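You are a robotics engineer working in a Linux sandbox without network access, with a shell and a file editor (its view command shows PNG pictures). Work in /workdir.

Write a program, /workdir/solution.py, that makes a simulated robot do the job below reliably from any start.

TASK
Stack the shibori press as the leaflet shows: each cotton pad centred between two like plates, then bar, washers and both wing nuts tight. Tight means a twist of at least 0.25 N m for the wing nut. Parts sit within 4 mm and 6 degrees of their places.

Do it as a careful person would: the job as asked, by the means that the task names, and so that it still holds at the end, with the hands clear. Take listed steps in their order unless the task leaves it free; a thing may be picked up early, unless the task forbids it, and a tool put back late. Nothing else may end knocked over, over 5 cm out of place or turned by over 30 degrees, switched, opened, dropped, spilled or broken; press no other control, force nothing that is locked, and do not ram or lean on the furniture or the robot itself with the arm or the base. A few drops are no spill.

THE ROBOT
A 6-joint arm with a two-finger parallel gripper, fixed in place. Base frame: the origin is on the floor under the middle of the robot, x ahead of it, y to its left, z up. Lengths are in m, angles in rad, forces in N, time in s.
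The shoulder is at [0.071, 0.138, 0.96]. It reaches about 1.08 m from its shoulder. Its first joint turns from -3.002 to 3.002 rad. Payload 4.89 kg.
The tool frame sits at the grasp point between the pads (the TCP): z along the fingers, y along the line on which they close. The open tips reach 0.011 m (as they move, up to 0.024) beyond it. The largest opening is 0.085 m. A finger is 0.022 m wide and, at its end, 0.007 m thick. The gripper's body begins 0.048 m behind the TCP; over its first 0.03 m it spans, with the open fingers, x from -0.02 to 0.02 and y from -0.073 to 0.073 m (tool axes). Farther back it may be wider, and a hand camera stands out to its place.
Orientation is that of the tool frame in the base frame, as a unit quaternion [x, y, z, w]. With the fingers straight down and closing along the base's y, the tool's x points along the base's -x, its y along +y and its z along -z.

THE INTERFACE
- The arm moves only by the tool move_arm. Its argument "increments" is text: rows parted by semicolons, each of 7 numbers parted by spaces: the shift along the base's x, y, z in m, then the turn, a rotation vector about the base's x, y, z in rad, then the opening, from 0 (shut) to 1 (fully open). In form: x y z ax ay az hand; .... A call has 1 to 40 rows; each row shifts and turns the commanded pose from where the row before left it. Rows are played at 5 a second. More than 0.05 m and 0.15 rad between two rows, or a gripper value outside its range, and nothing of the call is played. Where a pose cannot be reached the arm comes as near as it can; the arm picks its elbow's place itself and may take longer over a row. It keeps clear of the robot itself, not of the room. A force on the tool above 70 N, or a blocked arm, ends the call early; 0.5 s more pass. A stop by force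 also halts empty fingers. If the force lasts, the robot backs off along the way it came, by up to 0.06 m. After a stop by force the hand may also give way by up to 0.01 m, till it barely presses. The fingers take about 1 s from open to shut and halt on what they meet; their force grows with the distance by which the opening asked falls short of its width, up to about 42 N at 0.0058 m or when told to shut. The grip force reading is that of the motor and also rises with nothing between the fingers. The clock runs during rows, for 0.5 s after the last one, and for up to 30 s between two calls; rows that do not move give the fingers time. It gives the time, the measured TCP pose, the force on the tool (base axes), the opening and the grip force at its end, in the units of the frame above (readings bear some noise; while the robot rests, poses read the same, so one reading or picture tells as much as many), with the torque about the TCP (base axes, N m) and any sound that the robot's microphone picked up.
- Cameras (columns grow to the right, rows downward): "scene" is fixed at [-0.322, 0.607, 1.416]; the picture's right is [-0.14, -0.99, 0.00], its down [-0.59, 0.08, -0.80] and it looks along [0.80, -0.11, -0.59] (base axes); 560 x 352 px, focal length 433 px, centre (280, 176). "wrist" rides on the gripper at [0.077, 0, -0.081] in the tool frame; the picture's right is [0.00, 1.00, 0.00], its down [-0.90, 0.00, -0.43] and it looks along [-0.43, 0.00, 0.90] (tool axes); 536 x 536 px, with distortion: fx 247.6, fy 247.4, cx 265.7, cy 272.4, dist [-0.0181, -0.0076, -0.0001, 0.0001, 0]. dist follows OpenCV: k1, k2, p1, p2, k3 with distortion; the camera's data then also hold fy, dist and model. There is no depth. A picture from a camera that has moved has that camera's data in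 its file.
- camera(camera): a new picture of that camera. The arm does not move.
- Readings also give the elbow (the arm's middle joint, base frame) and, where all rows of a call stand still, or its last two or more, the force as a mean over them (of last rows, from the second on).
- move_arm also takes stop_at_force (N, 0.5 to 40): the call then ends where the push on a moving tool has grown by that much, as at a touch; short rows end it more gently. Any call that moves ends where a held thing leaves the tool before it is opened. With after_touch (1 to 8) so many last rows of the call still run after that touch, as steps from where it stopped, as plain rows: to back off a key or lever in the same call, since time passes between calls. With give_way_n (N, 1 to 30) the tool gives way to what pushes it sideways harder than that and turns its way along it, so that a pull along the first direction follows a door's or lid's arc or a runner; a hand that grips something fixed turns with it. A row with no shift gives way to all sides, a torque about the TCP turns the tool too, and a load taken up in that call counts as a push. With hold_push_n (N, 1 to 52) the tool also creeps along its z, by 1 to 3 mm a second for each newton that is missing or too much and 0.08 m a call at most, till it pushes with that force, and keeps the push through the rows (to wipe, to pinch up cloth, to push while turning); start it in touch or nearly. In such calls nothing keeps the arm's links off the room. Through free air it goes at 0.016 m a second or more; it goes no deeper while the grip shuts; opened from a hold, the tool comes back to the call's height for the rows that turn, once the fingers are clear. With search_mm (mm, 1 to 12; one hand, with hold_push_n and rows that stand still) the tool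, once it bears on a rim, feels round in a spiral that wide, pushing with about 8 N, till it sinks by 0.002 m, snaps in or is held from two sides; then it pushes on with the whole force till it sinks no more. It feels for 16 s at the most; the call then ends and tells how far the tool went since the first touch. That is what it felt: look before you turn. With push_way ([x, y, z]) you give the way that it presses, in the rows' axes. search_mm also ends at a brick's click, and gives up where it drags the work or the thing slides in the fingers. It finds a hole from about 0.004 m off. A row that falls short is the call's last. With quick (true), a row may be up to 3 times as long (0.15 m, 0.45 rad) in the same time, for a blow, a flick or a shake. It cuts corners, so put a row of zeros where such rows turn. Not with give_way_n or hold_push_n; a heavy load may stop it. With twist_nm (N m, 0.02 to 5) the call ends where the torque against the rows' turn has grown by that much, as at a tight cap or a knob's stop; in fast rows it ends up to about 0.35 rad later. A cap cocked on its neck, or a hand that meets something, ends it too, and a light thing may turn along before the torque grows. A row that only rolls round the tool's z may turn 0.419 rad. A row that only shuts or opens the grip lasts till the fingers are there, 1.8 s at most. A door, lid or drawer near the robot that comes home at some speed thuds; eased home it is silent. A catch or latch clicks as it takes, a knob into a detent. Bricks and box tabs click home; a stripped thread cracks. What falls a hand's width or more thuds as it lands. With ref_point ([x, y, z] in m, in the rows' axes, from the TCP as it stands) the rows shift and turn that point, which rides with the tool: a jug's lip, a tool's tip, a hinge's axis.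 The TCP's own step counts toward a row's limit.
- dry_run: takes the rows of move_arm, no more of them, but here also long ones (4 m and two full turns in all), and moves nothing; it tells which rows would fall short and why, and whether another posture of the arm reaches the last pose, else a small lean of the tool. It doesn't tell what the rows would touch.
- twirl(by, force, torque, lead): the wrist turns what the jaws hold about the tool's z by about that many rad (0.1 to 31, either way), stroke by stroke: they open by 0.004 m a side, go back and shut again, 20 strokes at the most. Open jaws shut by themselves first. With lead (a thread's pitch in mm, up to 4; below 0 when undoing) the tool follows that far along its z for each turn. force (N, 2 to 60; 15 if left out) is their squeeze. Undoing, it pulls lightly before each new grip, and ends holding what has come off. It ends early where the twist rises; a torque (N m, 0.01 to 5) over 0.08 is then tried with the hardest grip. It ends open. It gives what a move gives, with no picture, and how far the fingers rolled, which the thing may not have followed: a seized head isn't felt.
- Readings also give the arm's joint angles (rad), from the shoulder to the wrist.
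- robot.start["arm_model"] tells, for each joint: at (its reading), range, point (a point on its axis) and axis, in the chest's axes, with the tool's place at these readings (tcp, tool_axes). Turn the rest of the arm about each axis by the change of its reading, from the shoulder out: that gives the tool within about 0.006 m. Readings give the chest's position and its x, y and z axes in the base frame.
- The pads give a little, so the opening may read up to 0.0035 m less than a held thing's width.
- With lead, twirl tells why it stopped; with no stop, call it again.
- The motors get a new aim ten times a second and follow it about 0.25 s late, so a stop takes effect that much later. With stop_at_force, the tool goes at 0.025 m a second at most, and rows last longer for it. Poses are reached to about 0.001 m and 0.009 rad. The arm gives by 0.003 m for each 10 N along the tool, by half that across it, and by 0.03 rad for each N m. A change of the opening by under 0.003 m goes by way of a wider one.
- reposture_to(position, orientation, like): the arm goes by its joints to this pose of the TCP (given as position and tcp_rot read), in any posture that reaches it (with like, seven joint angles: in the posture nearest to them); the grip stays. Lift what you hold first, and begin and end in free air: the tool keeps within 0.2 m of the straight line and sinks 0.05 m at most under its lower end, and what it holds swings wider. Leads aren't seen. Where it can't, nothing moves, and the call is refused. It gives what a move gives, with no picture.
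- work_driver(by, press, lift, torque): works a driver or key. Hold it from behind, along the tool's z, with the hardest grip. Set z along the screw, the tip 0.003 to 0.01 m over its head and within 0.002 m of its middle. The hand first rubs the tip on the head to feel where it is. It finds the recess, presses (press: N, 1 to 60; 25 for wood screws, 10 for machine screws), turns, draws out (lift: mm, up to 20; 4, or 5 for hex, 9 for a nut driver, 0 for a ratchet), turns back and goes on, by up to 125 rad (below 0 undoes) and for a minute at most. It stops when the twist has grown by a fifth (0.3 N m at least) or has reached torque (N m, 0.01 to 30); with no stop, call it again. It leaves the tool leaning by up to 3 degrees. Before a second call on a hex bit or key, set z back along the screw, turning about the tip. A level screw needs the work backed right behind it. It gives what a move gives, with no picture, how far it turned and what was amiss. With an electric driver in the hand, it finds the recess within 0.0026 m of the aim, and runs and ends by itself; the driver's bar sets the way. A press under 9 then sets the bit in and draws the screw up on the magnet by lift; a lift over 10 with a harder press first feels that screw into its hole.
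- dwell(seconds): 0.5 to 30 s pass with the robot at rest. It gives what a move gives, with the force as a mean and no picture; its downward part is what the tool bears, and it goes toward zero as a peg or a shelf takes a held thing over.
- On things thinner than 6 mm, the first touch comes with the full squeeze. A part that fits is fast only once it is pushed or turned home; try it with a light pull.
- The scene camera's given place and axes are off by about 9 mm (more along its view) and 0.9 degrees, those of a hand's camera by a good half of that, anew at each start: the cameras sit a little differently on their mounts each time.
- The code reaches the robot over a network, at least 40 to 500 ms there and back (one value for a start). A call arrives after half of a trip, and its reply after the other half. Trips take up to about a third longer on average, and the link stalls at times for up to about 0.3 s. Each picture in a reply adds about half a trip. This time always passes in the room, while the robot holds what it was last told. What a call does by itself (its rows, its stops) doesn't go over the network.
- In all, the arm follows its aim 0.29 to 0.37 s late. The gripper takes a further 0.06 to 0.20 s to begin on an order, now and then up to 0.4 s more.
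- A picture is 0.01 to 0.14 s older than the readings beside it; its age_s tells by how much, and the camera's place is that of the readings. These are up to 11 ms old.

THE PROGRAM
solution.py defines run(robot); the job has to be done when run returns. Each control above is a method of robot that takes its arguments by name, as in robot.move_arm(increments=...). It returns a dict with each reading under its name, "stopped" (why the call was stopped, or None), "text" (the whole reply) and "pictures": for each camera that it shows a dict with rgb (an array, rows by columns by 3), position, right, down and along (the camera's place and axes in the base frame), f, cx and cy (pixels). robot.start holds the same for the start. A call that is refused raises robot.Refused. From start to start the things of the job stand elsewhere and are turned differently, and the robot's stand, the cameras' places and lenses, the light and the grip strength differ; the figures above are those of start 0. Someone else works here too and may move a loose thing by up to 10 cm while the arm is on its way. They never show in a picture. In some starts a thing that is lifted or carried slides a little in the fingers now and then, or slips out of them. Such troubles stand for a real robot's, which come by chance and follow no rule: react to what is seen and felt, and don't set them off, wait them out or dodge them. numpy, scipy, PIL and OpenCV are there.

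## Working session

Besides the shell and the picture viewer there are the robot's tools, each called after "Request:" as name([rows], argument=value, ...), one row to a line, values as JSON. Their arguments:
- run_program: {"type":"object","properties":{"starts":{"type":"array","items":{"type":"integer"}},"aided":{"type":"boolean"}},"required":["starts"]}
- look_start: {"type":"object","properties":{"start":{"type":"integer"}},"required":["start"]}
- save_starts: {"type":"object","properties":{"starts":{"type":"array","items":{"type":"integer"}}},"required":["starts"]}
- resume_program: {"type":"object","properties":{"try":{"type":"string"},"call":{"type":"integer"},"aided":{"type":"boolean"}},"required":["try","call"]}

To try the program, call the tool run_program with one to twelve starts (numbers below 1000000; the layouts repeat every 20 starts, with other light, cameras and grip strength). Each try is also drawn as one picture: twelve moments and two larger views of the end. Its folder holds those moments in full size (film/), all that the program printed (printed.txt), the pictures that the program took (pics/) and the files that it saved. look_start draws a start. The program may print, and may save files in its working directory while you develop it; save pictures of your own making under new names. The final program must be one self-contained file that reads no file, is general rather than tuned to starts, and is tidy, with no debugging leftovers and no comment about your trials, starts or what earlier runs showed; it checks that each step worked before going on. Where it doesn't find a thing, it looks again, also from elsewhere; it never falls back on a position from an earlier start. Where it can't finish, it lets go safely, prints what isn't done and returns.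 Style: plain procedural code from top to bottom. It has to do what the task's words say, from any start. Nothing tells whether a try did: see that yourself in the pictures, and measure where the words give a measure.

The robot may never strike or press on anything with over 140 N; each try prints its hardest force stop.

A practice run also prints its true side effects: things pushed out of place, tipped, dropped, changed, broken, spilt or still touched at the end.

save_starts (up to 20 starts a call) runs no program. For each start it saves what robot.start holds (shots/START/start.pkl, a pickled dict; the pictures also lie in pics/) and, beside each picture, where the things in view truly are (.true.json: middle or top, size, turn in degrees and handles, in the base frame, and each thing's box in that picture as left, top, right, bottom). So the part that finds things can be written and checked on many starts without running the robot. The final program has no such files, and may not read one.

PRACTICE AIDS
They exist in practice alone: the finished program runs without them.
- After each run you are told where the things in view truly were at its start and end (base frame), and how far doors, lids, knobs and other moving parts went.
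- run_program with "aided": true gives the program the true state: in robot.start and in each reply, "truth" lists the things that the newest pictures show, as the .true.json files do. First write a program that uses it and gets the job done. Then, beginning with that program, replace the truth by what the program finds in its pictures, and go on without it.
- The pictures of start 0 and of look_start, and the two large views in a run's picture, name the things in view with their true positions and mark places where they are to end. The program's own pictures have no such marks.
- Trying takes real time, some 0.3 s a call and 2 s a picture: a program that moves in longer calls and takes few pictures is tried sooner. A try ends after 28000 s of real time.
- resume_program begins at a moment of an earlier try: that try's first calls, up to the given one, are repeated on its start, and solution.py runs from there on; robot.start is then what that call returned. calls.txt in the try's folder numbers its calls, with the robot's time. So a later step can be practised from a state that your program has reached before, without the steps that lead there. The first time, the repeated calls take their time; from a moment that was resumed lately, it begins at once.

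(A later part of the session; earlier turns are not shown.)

View /workdir/dev/a.png

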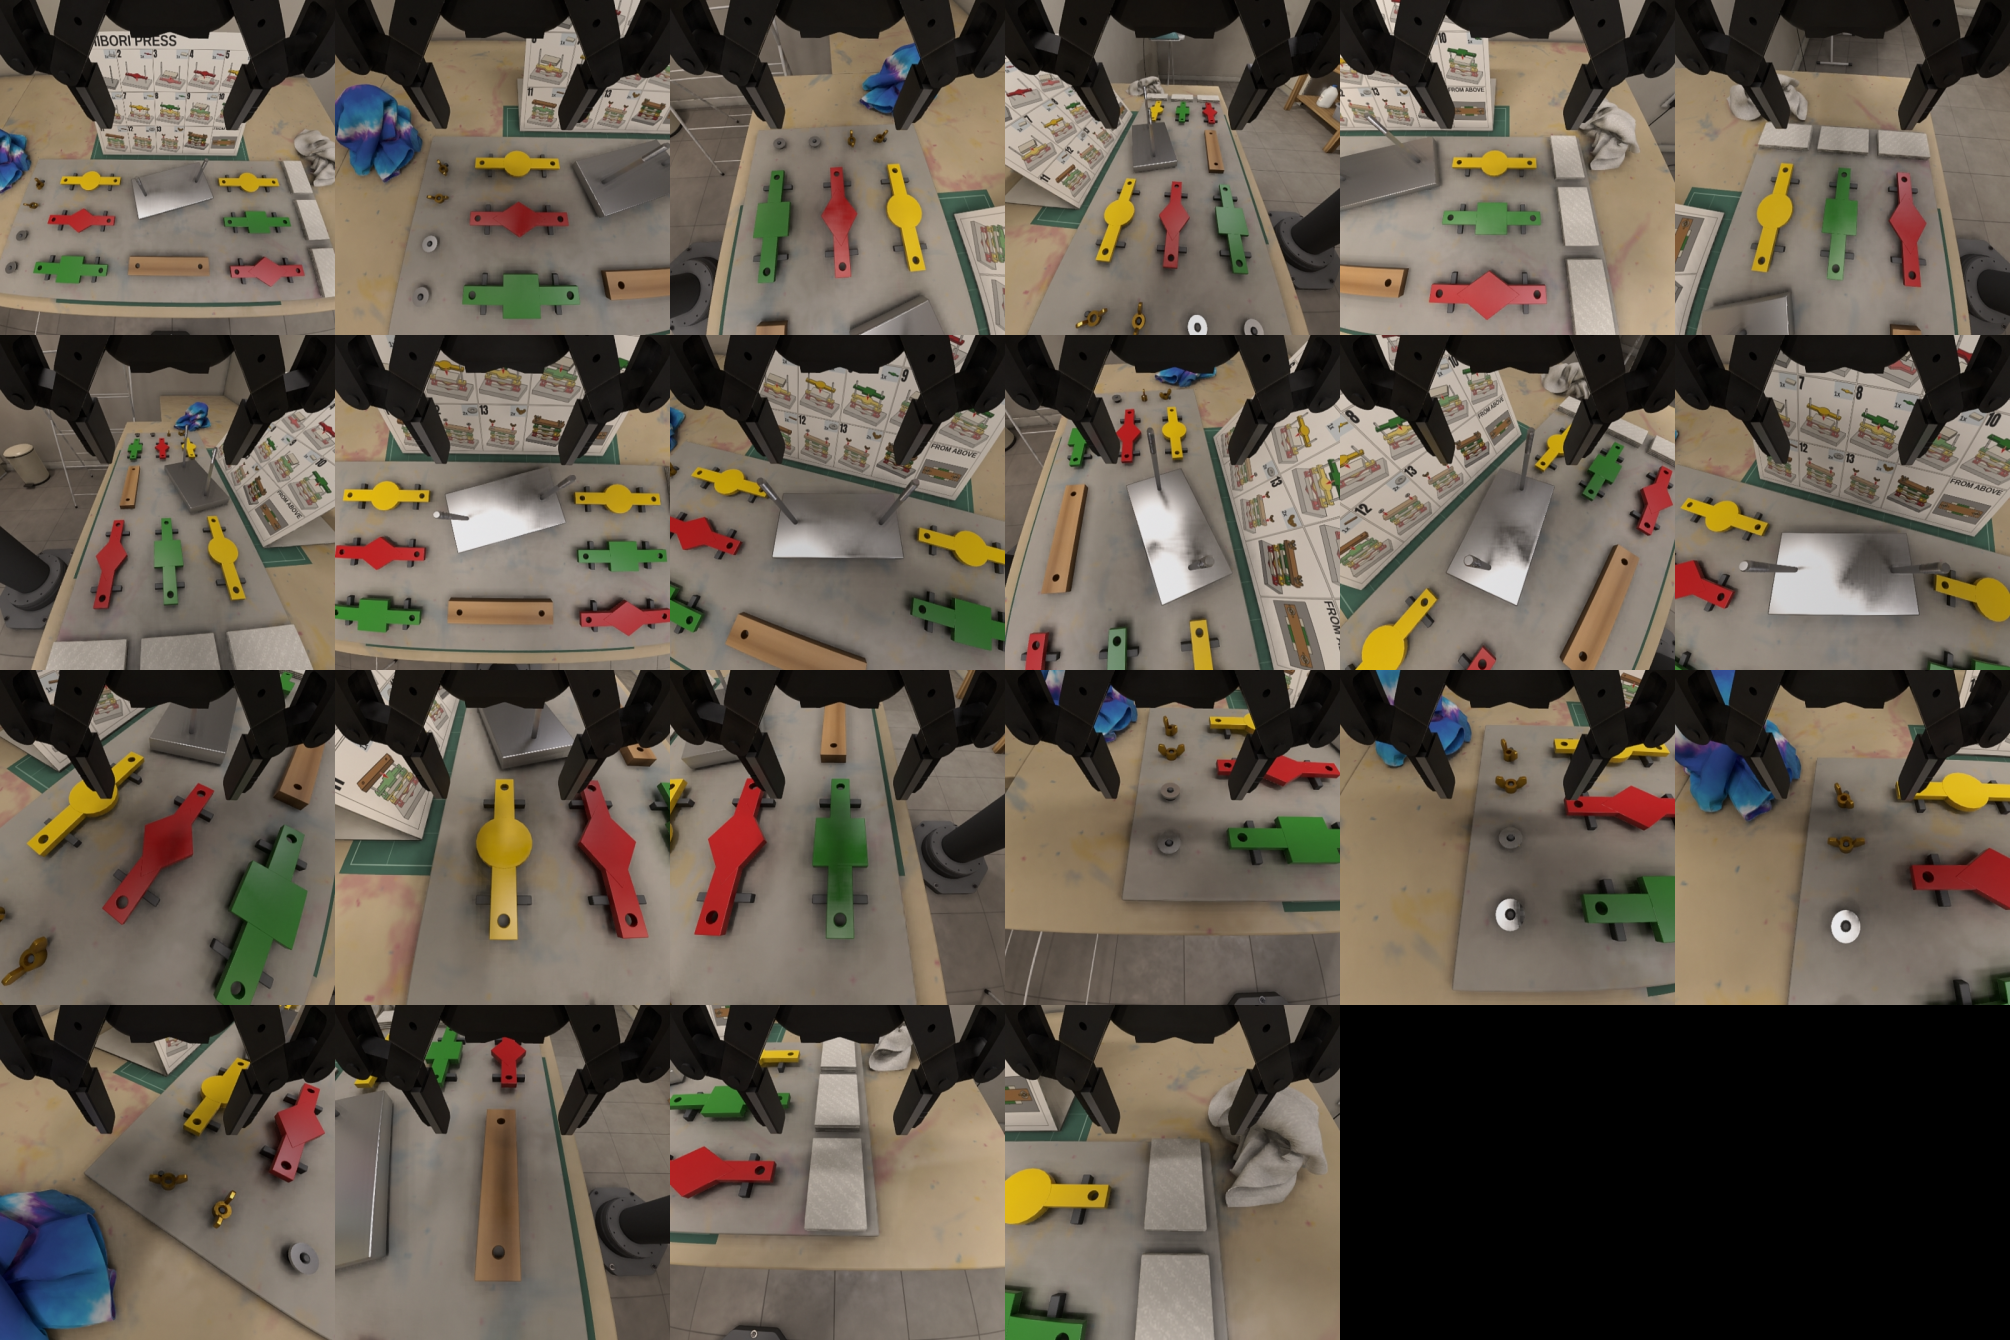

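View /workdir/dev/b.png

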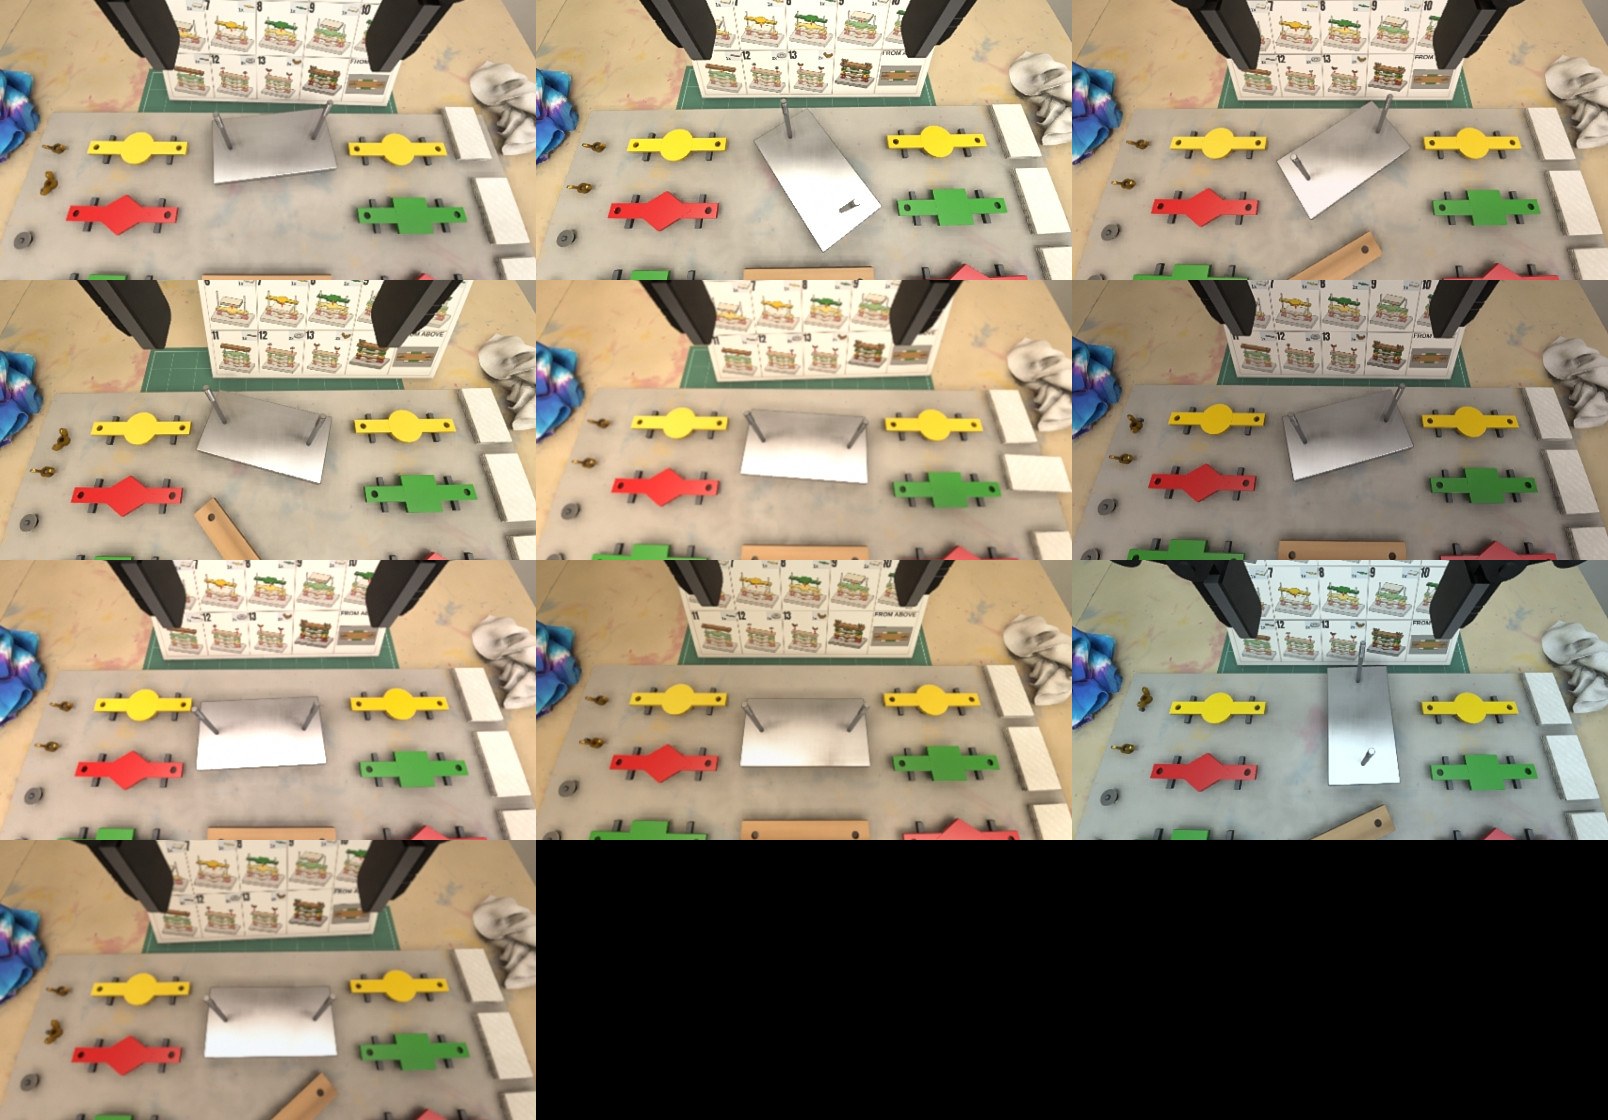

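```bash
cd /workdir; ls; ls dev; cat dev/motion.py; cat dev/vis0.py; cat solution.py
```

```text
dev
pics
runs
shots
solution.py
start0
a.png
all.txt
b.png
lib0.py
m0.png
m1.png
mont.py
motion.py
vis0.py
import numpy as np, cv2, pickle
from scipy.spatial.transform import Rotation
np.set_printoptions(suppress=True,linewidth=200)
UP = np.array([0.0, 0.0, 1.0])
DOWN = np.diag([-1.0, 1.0, -1.0])
FULL_GAP = 0.0853
W = {}
def turn(v): return Rotation.from_rotvec(v).as_matrix()
def rotvec(R): return Rotation.from_matrix(R).as_rotvec()
def wrap(a, period=2*np.pi): return (a + period/2) % period - period/2
def heading(a): return np.array([np.cos(a), np.sin(a), 0.0])
def yaw_of(R): return np.arctan2(R[1,0]-R[0,1], R[0,0]+R[1,1])
def hand(yaw, lean=0.0): return turn(yaw*UP) @ turn([0,-lean,0]) @ DOWN
def note(r):
    W['read']=r; W['p']=np.array(r['position']); W['R']=Rotation.from_quat(r['tcp_rot']).as_matrix(); return r
def measure_arm(robot):
    m=robot.start['arm_model']; pt=np.array(m['point']); n=np.array(m['axis'][1]); chest=np.array(robot.start['chest position'])
    W['pivot']=chest+pt[0]
    W['stretch']=sum(np.linalg.norm(np.cross(pt[b]-pt[a],n)) for a,b in ((1,3),(3,4)))-0.004
    z=np.array(m['tool_axes'][2]); d=np.array(m['tcp'])-pt[5]
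    W['side']=(pt[5]-pt[0])@n; W['hand']=d@z; W['knuckle']=np.linalg.norm(np.cross(d,z))
def bearing(p):
    d=p-W['pivot']; return np.arctan2(d[1],d[0])-np.arcsin(min(1,W['side']/np.hypot(d[0],d[1])))
def headroom(p,R):
    d=p-W['hand']*R[:,2]-W['pivot']
    out=np.sqrt(max(d[0]**2+d[1]**2-W['side']**2,0))-W['knuckle']
    return np.sqrt(W['stretch']**2-out**2)-d[2] if out<W['stretch'] else -1.0
def play(rows,**kw):
    for i in range(0,len(rows),40):
        r=note(W['robot'].move_arm(increments='; '.join(' '.join('%.6f'%v for v in row) for row in rows[i:i+40]),**kw))
        if r['stopped']: break
    return r
def leg(p0,R0,p1,R1,step):
    y0,y1=[bearing(p)+wrap(yaw_of(R@DOWN)-bearing(p)) for p,R in((p0,R0),(p1,R1))]
    t0,t1=[rotvec(turn(-y*UP)@R@DOWN) for y,R in((y0,R0),(y1,R1))]
    n=int(max(1,np.ceil(max(np.linalg.norm(p1-p0)/step,np.hypot(y1-y0,np.linalg.norm(t1-t0))/0.135))))
    return [(p0+s*(p1-p0),turn((y0+s*(y1-y0))*UP)@turn(t0+s*(t1-t0))@DOWN) for s in np.arange(1,n+1)/n]
def move(*poses,step=0.04,rest=1,**kw):
    p,R=W['p'],W['R']; rows=[]
    for p1,R1 in poses:
        for q,Q in leg(p,R,np.array(p1,float),R1,step):
            rows.append([*(q-p),*rotvec(Q@R.T),W['gap']/FULL_GAP]); p,R=q,Q
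    return play(rows+[[0]*6+[W['gap']/FULL_GAP]]*rest,**kw)
def within_reach(p,R):
    p=np.array(p,float); inward=(W['pivot']-p)*[1,1,0]; inward/=np.linalg.norm(inward)
    while headroom(p,R)<0: p+=0.004*inward
    return p
def travel(p,R,rest=2,z=0.95):
    p=within_reach(p,R)
    a=within_reach([*W['p'][:2],max(z,W['p'][2])],W['R']); b=within_reach([*p[:2],max(z,p[2])],R)
    return move((a,W['R']),(b,R),(p,R),rest=rest)
def nudge(p,tol=0.0003):
    for k in range(5):
        e=p-W['p']
        if np.hypot(e[0],e[1])<tol: break
        b=bearing(p); rad,tan=heading(b),heading(b+np.pi/2)
        about_rad=(e@tan)/W['hand']; about_tan=-(e@rad)/W['hand']
        play([[e[0],e[1],-about_tan*W['knuckle'],*(about_rad*rad+about_tan*tan),W['gap']/FULL_GAP],[0]*6+[W['gap']/FULL_GAP]])
        print('   nudge',np.round(e*1e3,1),'->',np.round((p-W['p'])*1e3,1),W['read']['joint angles'])
def begin(robot):
    W.clear(); W['robot']=robot; W['gap']=FULL_GAP; note(robot.start); measure_arm(robot)
import numpy as np, cv2
def project(pic,P):
    P=np.asarray(P,float); d=P-pic['position']
    z=d@pic['along']; x=d@pic['right']/z; y=d@pic['down']/z
    if 'dist' in pic:
        k1,k2,p1,p2,k3=pic['dist']; r2=x*x+y*y; g=1+r2*(k1+r2*(k2+r2*k3))
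        x,y=x*g+2*p1*x*y+p2*(r2+2*x*x), y*g+p1*(r2+2*y*y)+2*p2*x*y
    return np.stack([pic['f']*x+pic['cx'],pic.get('fy',pic['f'])*y+pic['cy']],-1)
def rect(pic,c,yaw,hw,hh,res):
    ex=np.array([np.cos(yaw),np.sin(yaw),0]); ey=np.array([-np.sin(yaw),np.cos(yaw),0])
    X,Y=np.meshgrid(np.arange(-hw,hw+1e-9,res),np.arange(hh,-hh-1e-9,-res))
    uv=project(pic,np.array(c)+X[...,None]*ex+Y[...,None]*ey).astype(np.float32)
    return cv2.remap(pic['rgb'],uv[...,0],uv[...,1],cv2.INTER_CUBIC)
import numpy as np, cv2, pickle
from scipy.spatial.transform import Rotation
np.set_printoptions(suppress=True,linewidth=200)
UP = np.array([0.0, 0.0, 1.0])
DOWN = np.diag([-1.0, 1.0, -1.0])
FULL_GAP = 0.0853
W = {}
def turn(v): return Rotation.from_rotvec(v).as_matrix()
def rotvec(R): return Rotation.from_matrix(R).as_rotvec()
def wrap(a, period=2*np.pi): return (a + period/2) % period - period/2
def heading(a): return np.array([np.cos(a), np.sin(a), 0.0])
def yaw_of(R): return np.arctan2(R[1,0]-R[0,1], R[0,0]+R[1,1])
def hand(yaw, lean=0.0): return turn(yaw*UP) @ turn([0,-lean,0]) @ DOWN
def note(r):
    W['read']=r; W['p']=np.array(r['position']); W['R']=Rotation.from_quat(r['tcp_rot']).as_matrix(); return r
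def measure_arm(robot):
    m=robot.start['arm_model']; pt=np.array(m['point']); n=np.array(m['axis'][1]); chest=np.array(robot.start['chest position'])
    W['pivot']=chest+pt[0]
    W['stretch']=sum(np.linalg.norm(np.cross(pt[b]-pt[a],n)) for a,b in ((1,3),(3,4)))-0.004
    z=np.array(m['tool_axes'][2]); d=np.array(m['tcp'])-pt[5]
    W['side']=(pt[5]-pt[0])@n; W['hand']=d@z; W['knuckle']=np.linalg.norm(np.cross(d,z))
def bearing(p):
    d=p-W['pivot']; return np.arctan2(d[1],d[0])-np.arcsin(min(1,W['side']/np.hypot(d[0],d[1])))
def headroom(p,R):
    d=p-W['hand']*R[:,2]-W['pivot']
    out=np.sqrt(max(d[0]**2+d[1]**2-W['side']**2,0))-W['knuckle']
    return np.sqrt(W['stretch']**2-out**2)-d[2] if out<W['stretch'] else -1.0
def play(rows,**kw):
    for i in range(0,len(rows),40):
        r=note(W['robot'].move_arm(increments='; '.join(' '.join('%.6f'%v for v in row) for row in rows[i:i+40]),**kw))
        if r['stopped']: break
    return r
def leg(p0,R0,p1,R1,step):
    y0,y1=[bearing(p)+wrap(yaw_of(R@DOWN)-bearing(p)) for p,R in((p0,R0),(p1,R1))]
    t0,t1=[rotvec(turn(-y*UP)@R@DOWN) for y,R in((y0,R0),(y1,R1))]
    n=int(max(1,np.ceil(max(np.linalg.norm(p1-p0)/step,np.hypot(y1-y0,np.linalg.norm(t1-t0))/0.135))))
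    return [(p0+s*(p1-p0),turn((y0+s*(y1-y0))*UP)@turn(t0+s*(t1-t0))@DOWN) for s in np.arange(1,n+1)/n]
def move(*poses,step=0.04,rest=1,**kw):
    p,R=W['p'],W['R']; rows=[]
    for p1,R1 in poses:
        for q,Q in leg(p,R,np.array(p1,float),R1,step):
            rows.append([*(q-p),*rotvec(Q@R.T),W['gap']/FULL_GAP]); p,R=q,Q
    return play(rows+[[0]*6+[W['gap']/FULL_GAP]]*rest,**kw)
def within_reach(p,R):
    p=np.array(p,float); inward=(W['pivot']-p)*[1,1,0]; inward/=np.linalg.norm(inward)
    while headroom(p,R)<0: p+=0.004*inward
    return p
def travel(p,R,rest=2,z=0.95):
    p=within_reach(p,R)
    a=within_reach([*W['p'][:2],max(z,W['p'][2])],W['R']); b=within_reach([*p[:2],max(z,p[2])],R)
    return move((a,W['R']),(b,R),(p,R),rest=rest)
def nudge(p,tol=0.0003):
    for k in range(5):
        e=p-W['p']
        if np.hypot(e[0],e[1])<tol: break
        b=bearing(p); rad,tan=heading(b),heading(b+np.pi/2)
        about_rad=(e@tan)/W['hand']; about_tan=-(e@rad)/W['hand']
        play([[e[0],e[1],-about_tan*W['knuckle'],*(about_rad*rad+about_tan*tan),W['gap']/FULL_GAP],[0]*6+[W['gap']/FULL_GAP]])
        print('   nudge',np.round(e*1e3,1),'->',np.round((p-W['p'])*1e3,1),W['read']['joint angles'])
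def begin(robot):
    W.clear(); W['robot']=robot; W['gap']=FULL_GAP; note(robot.start); measure_arm(robot)
def run(robot):
    begin(robot); print({k:W[k] for k in('pivot','stretch','side','hand','knuckle')})
    T={}
    for t in robot.start['truth']: T.setdefault(t['name'],[]).append(t)
    out=[]
    def snap(tag):
        r=robot.camera(camera='wrist'); out.append(dict(tag=tag,pic=r['pictures']['wrist'],p=W['p'],R=W['R'],gap=W['read']['finger_gap'],truth=r['truth']))
    plates=np.array([t['centre'] for n in T if 'plate' in n for t in T[n]])
    C=plates.mean(0)*[1,1,0]; y=np.pi/4; u=heading(y); v=heading(y+np.pi/2)
    def view(tag,target,height,yaw,lean=0.0,ahead=0.03):
        R=hand(yaw,lean); cam=np.array([target[0],target[1],0.749])+height*UP-(ahead+height*np.tan(lean))*heading(yaw)
        travel(cam-R@[0.077,0,-0.081],R); snap(tag)
    view('over',C,0.42,y)
    view('over',C+0.25*v,0.29,y)
    view('cal',C+0.22*v,0.27,y+1.5); 
    view('cal',C+0.22*v,0.29,y-1.5,0.35)
    view('over',C-0.25*v,0.29,y)
    view('cal',C-0.22*v,0.27,y-1.5);
    view('cal',C-0.22*v,0.29,y+1.5,0.35)
    view('cal',C,0.30,y,-0.3)
    b=T['press base'][0]; by=np.radians(b['yaw']); by=y+wrap(by+np.pi/2-y,np.pi); bc=np.array(b['centre'])
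    view('base',bc,0.265,by,0,0.07)
    view('base',bc,0.265,by+1.2,0,0.07)
    view('base',bc,0.265,by-1.2,0,0.07)
    view('base',bc,0.265,by,0,0.0)
    for k in range(2):
        p=W['p']+[0.003,0.002,0]; move((p,W['R'])); nudge(p)
    for n,k,dy,w in [('red diamond plate',0,0.572,0.049),('yellow round plate',0,0,0.056),('green square plate',0,0,0.052),('steel washer',0,0,0.024),('steel washer',1,0,0.024),('wing nut',0,np.pi/2,0.039),('wing nut',1,np.pi/2,0.039),('clamp bar',0,0,0.036),('pleated cotton pad',0,0,0.056),('pleated cotton pad',2,0,0.056)]:
        if len(T.get(n,[]))<=k: continue
        t=T[n][k]; c=np.array(t['centre']); yy=y+wrap(np.radians(t['yaw'])+dy-y,np.pi)
        if 'washer' in n: yy=y
        W['gap']=FULL_GAP
        travel([*(c+0.02*heading(yy))[:2],0.825],hand(yy)); snap(n)
    pickle.dump(dict(views=out,truth=robot.start['truth'],scene=robot.start['pictures']['scene']),open('set.pkl','wb'))
```

```bash
cd /workdir; cat shots/0/pics/000_wrist.true.json | head -c 5000; echo; cat shots/0/pics/000_wrist.json; ls shots/0/pics runs/011_start0
```

```text
{"time_s": 0.0, "things": [{"name": "press base", "centre": [0.599, 0.61, 0.824], "size": [0.2, 0.11, 0.15], "yaw": 142.0, "tilt": 0, "foot_top_z": [0.749, 0.899], "box": [514, 224, 567, 307]}, {"name": "red diamond plate", "centre": [0.359, 0.691, 0.762], "size": [0.166, 0.058, 0.008], "yaw": -45.0, "tilt": 0, "foot_top_z": [0.758, 0.766]}, {"name": "pleated cotton pad", "centre": [0.696, 0.197, 0.756], "size": [0.1, 0.056, 0.014], "yaw": -135.0, "tilt": 0, "foot_top_z": [0.749, 0.763], "box": [293, 264, 356, 322]}, {"name": "red diamond plate", "centre": [0.596, 0.306, 0.762], "size": [0.166, 0.058, 0.008], "yaw": -45.0, "tilt": 0, "foot_top_z": [0.758, 0.766], "box": [355, 193, 461, 279]}, {"name":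 "yellow round plate", "centre": [0.433, 0.765, 0.762], "size": [0.166, 0.056, 0.008], "yaw": -45.0, "tilt": 0, "foot_top_z": [0.758, 0.766]}, {"name": "pleated cotton pad", "centre": [0.78, 0.28, 0.756], "size": [0.1, 0.056, 0.014], "yaw": -135.0, "tilt": 0, "foot_top_z": [0.749, 0.763], "box": [336, 307, 369, 346]}, {"name": "yellow round plate", "centre": [0.744, 0.454, 0.762], "size": [0.166, 0.056, 0.008], "yaw": -45.0, "tilt": 0, "foot_top_z": [0.758, 0.766], "box": [421, 287, 516, 350]}, {"name": "green square plate", "centre": [0.285, 0.617, 0.762], "size": [0.166, 0.052, 0.008], "yaw": -45.0, "tilt": 0, "foot_top_z": [0.758, 0.766]}, {"name": "pleated cotton pad", "centre": [0.864, 0.382, 0.756], "size": [0.1, 0.056, 0.014], "yaw": -136.0, "tilt": 0, "foot_top_z": [0.749, 0.763]}, {"name": "green square plate", "centre": [0.67, 0.38, 0.762], "size": [0.166, 0.052, 0.008], "yaw": -45.0, "tilt": 0, "foot_top_z": [0.758, 0.766], "box": [392, 244, 492, 317]}, {"name": "clamp bar", "centre": [0.447, 0.468, 0.756], "size": [0.18, 0.036, 0.014], "yaw": -45.0, "tilt": 0, "foot_top_z": [0.749, 0.763], "box": [476, 98, 566, 194]}, {"name": "steel washer", "centre": [0.179, 0.716, 0.759], "size": [0.024, 0.024, 0.003], "yaw": 135.0, "tilt": 0, "foot_top_z": [0.758, 0.761]}, {"name": "steel washer", "centre": [0.228, 0.765, 0.759], "size": [0.024, 0.024, 0.003], "yaw": 135.0, "tilt": 0, "foot_top_z": [0.758, 0.761]}, {"name": "wing nut", "centre": [0.295, 0.818, 0.759], "size": [0.039, 0.016, 0.02], "yaw": -129.0, "tilt": 0, "foot_top_z": [0.749, 0.769]}, {"name": "wing nut", "centre": [0.331, 0.868, 0.759], "size": [0.039, 0.016, 0.02], "yaw": 135.0, "tilt": 0, "foot_top_z": [0.749, 0.769]}]}
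{"position": [0.4752, 0.0963, 1.1219], "right": [0.0001, 1.0, -0.0006], "down": [0.9027, 0.0001, 0.4303], "along": [0.4303, -0.0006, -0.9027], "f": 247.6, "cx": 265.7, "cy": 272.4, "fy": 247.4, "dist": [-0.0181, -0.0076, -0.0001, 0.0001, 0], "model": "radial", "age_s": 0.079}runs/011_start0:
calls.txt
film
film.png
pics
printed.txt
set.pkl
solution.py

shots/0/pics:
000_scene.json
000_scene.png
000_scene.true.json
000_wrist.json
000_wrist.png
000_wrist.true.json
```

View /workdir/dev/a.png

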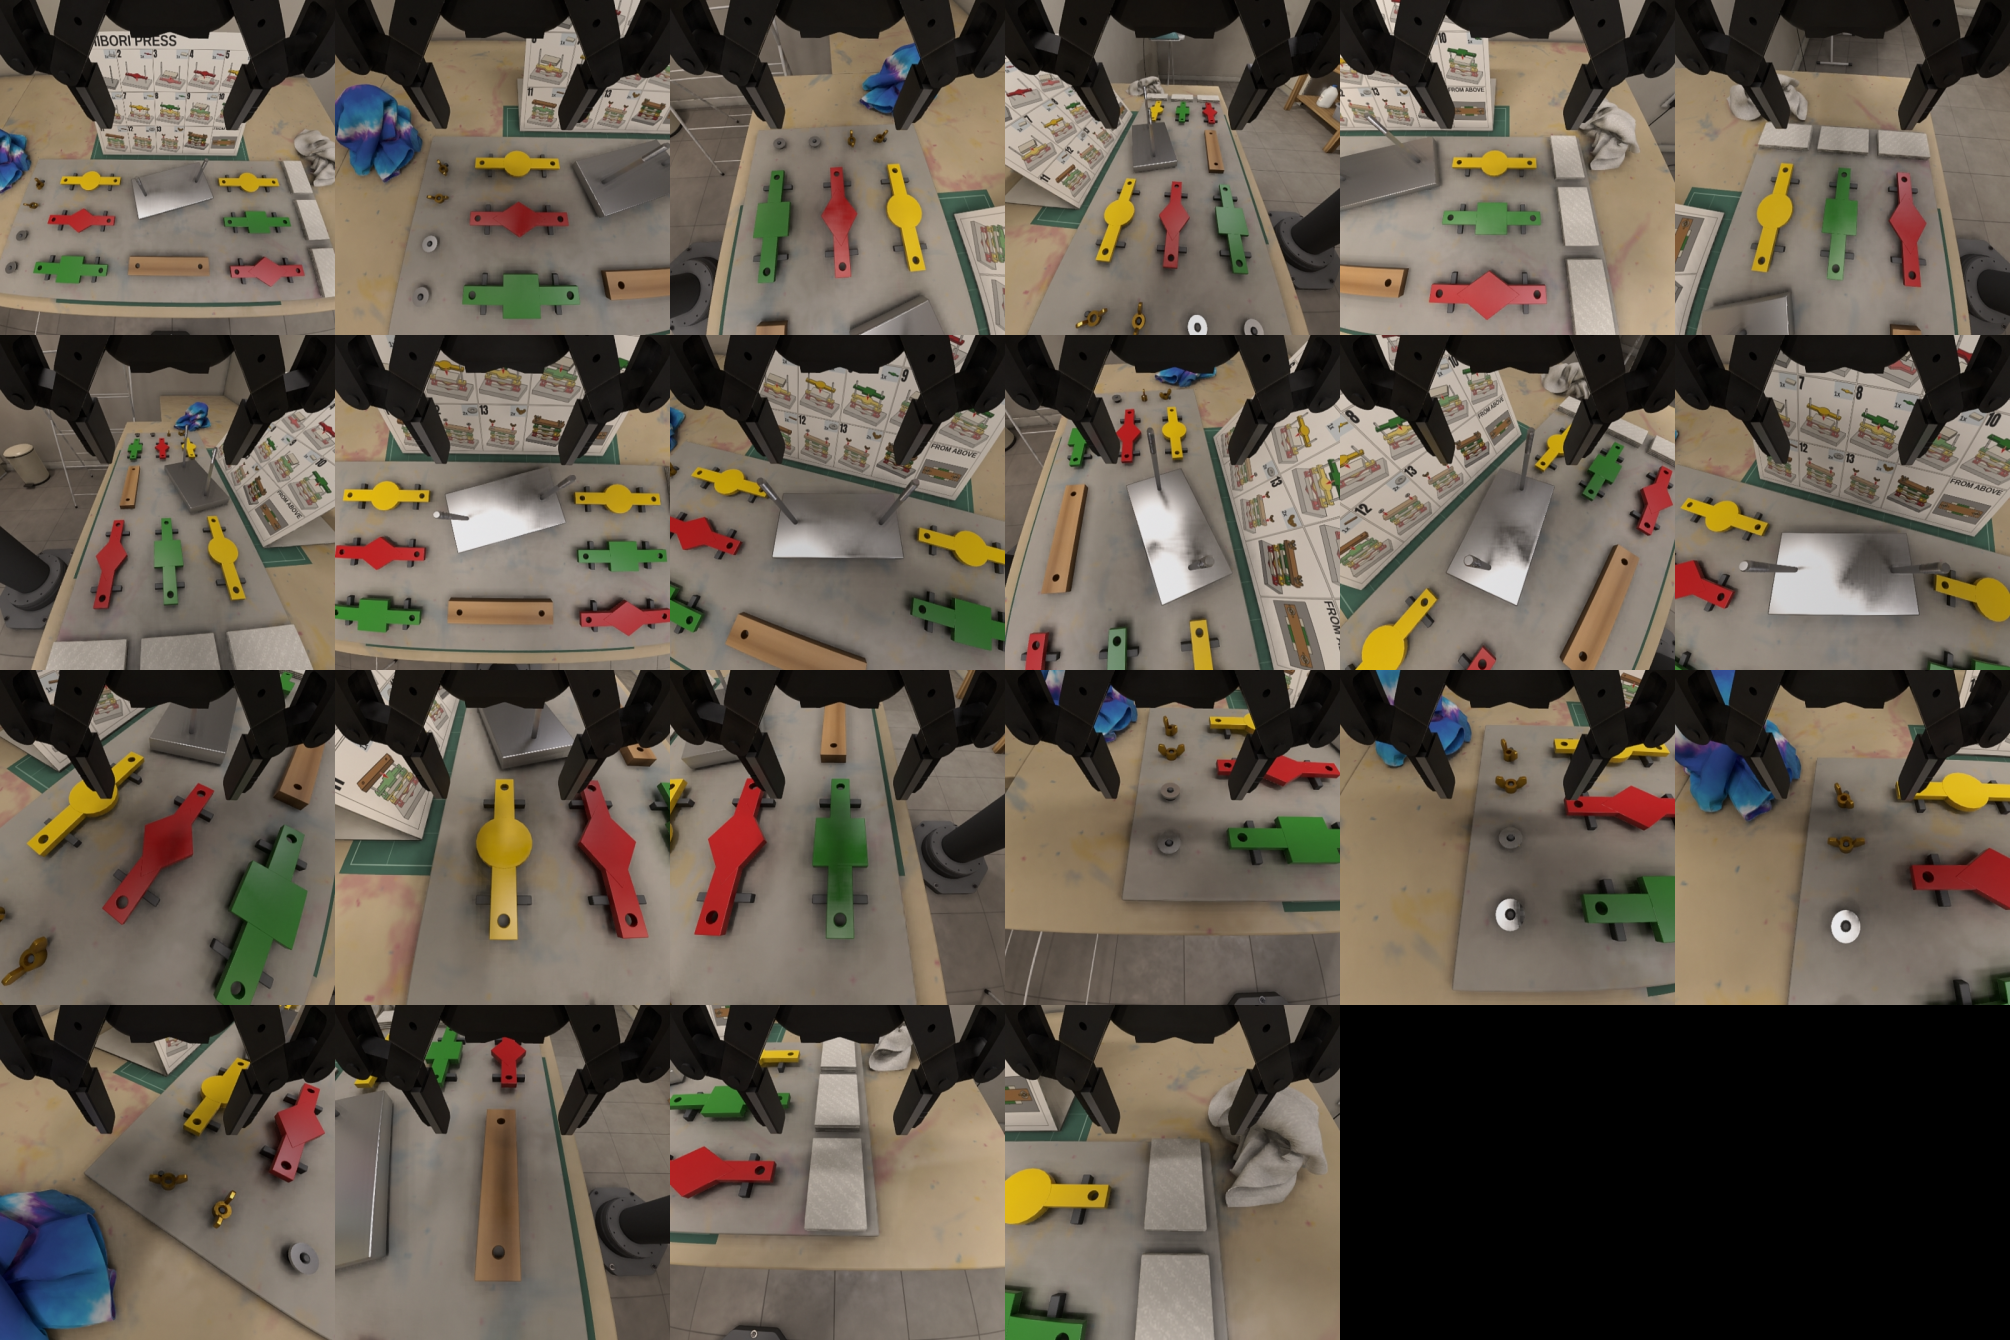

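```bash
cd /workdir; cat > dev/sc.py <<'E'
import pickle, numpy as np, cv2
ims=[]
for s in range(20):
    st=pickle.load(open(f'shots/{s}/start.pkl','rb'))
    ims.append(st['pictures']['scene']['rgb'])
rows=[np.hstack(ims[i:i+4]) for i in range(0,20,4)]
cv2.imwrite('dev/m0.png',np.vstack(rows)[...,::-1])
print(st.keys())
E
python3 dev/sc.py
```

```text
dict_keys(['stopped', 'text', 'clock', 'position', 'tcp_rot', 'contact_force', 'moment', 'finger_gap', 'grip_force', 'joint angles', 'elbow', 'chest position', 'chest axes', 'pictures', 'arm_model'])
```

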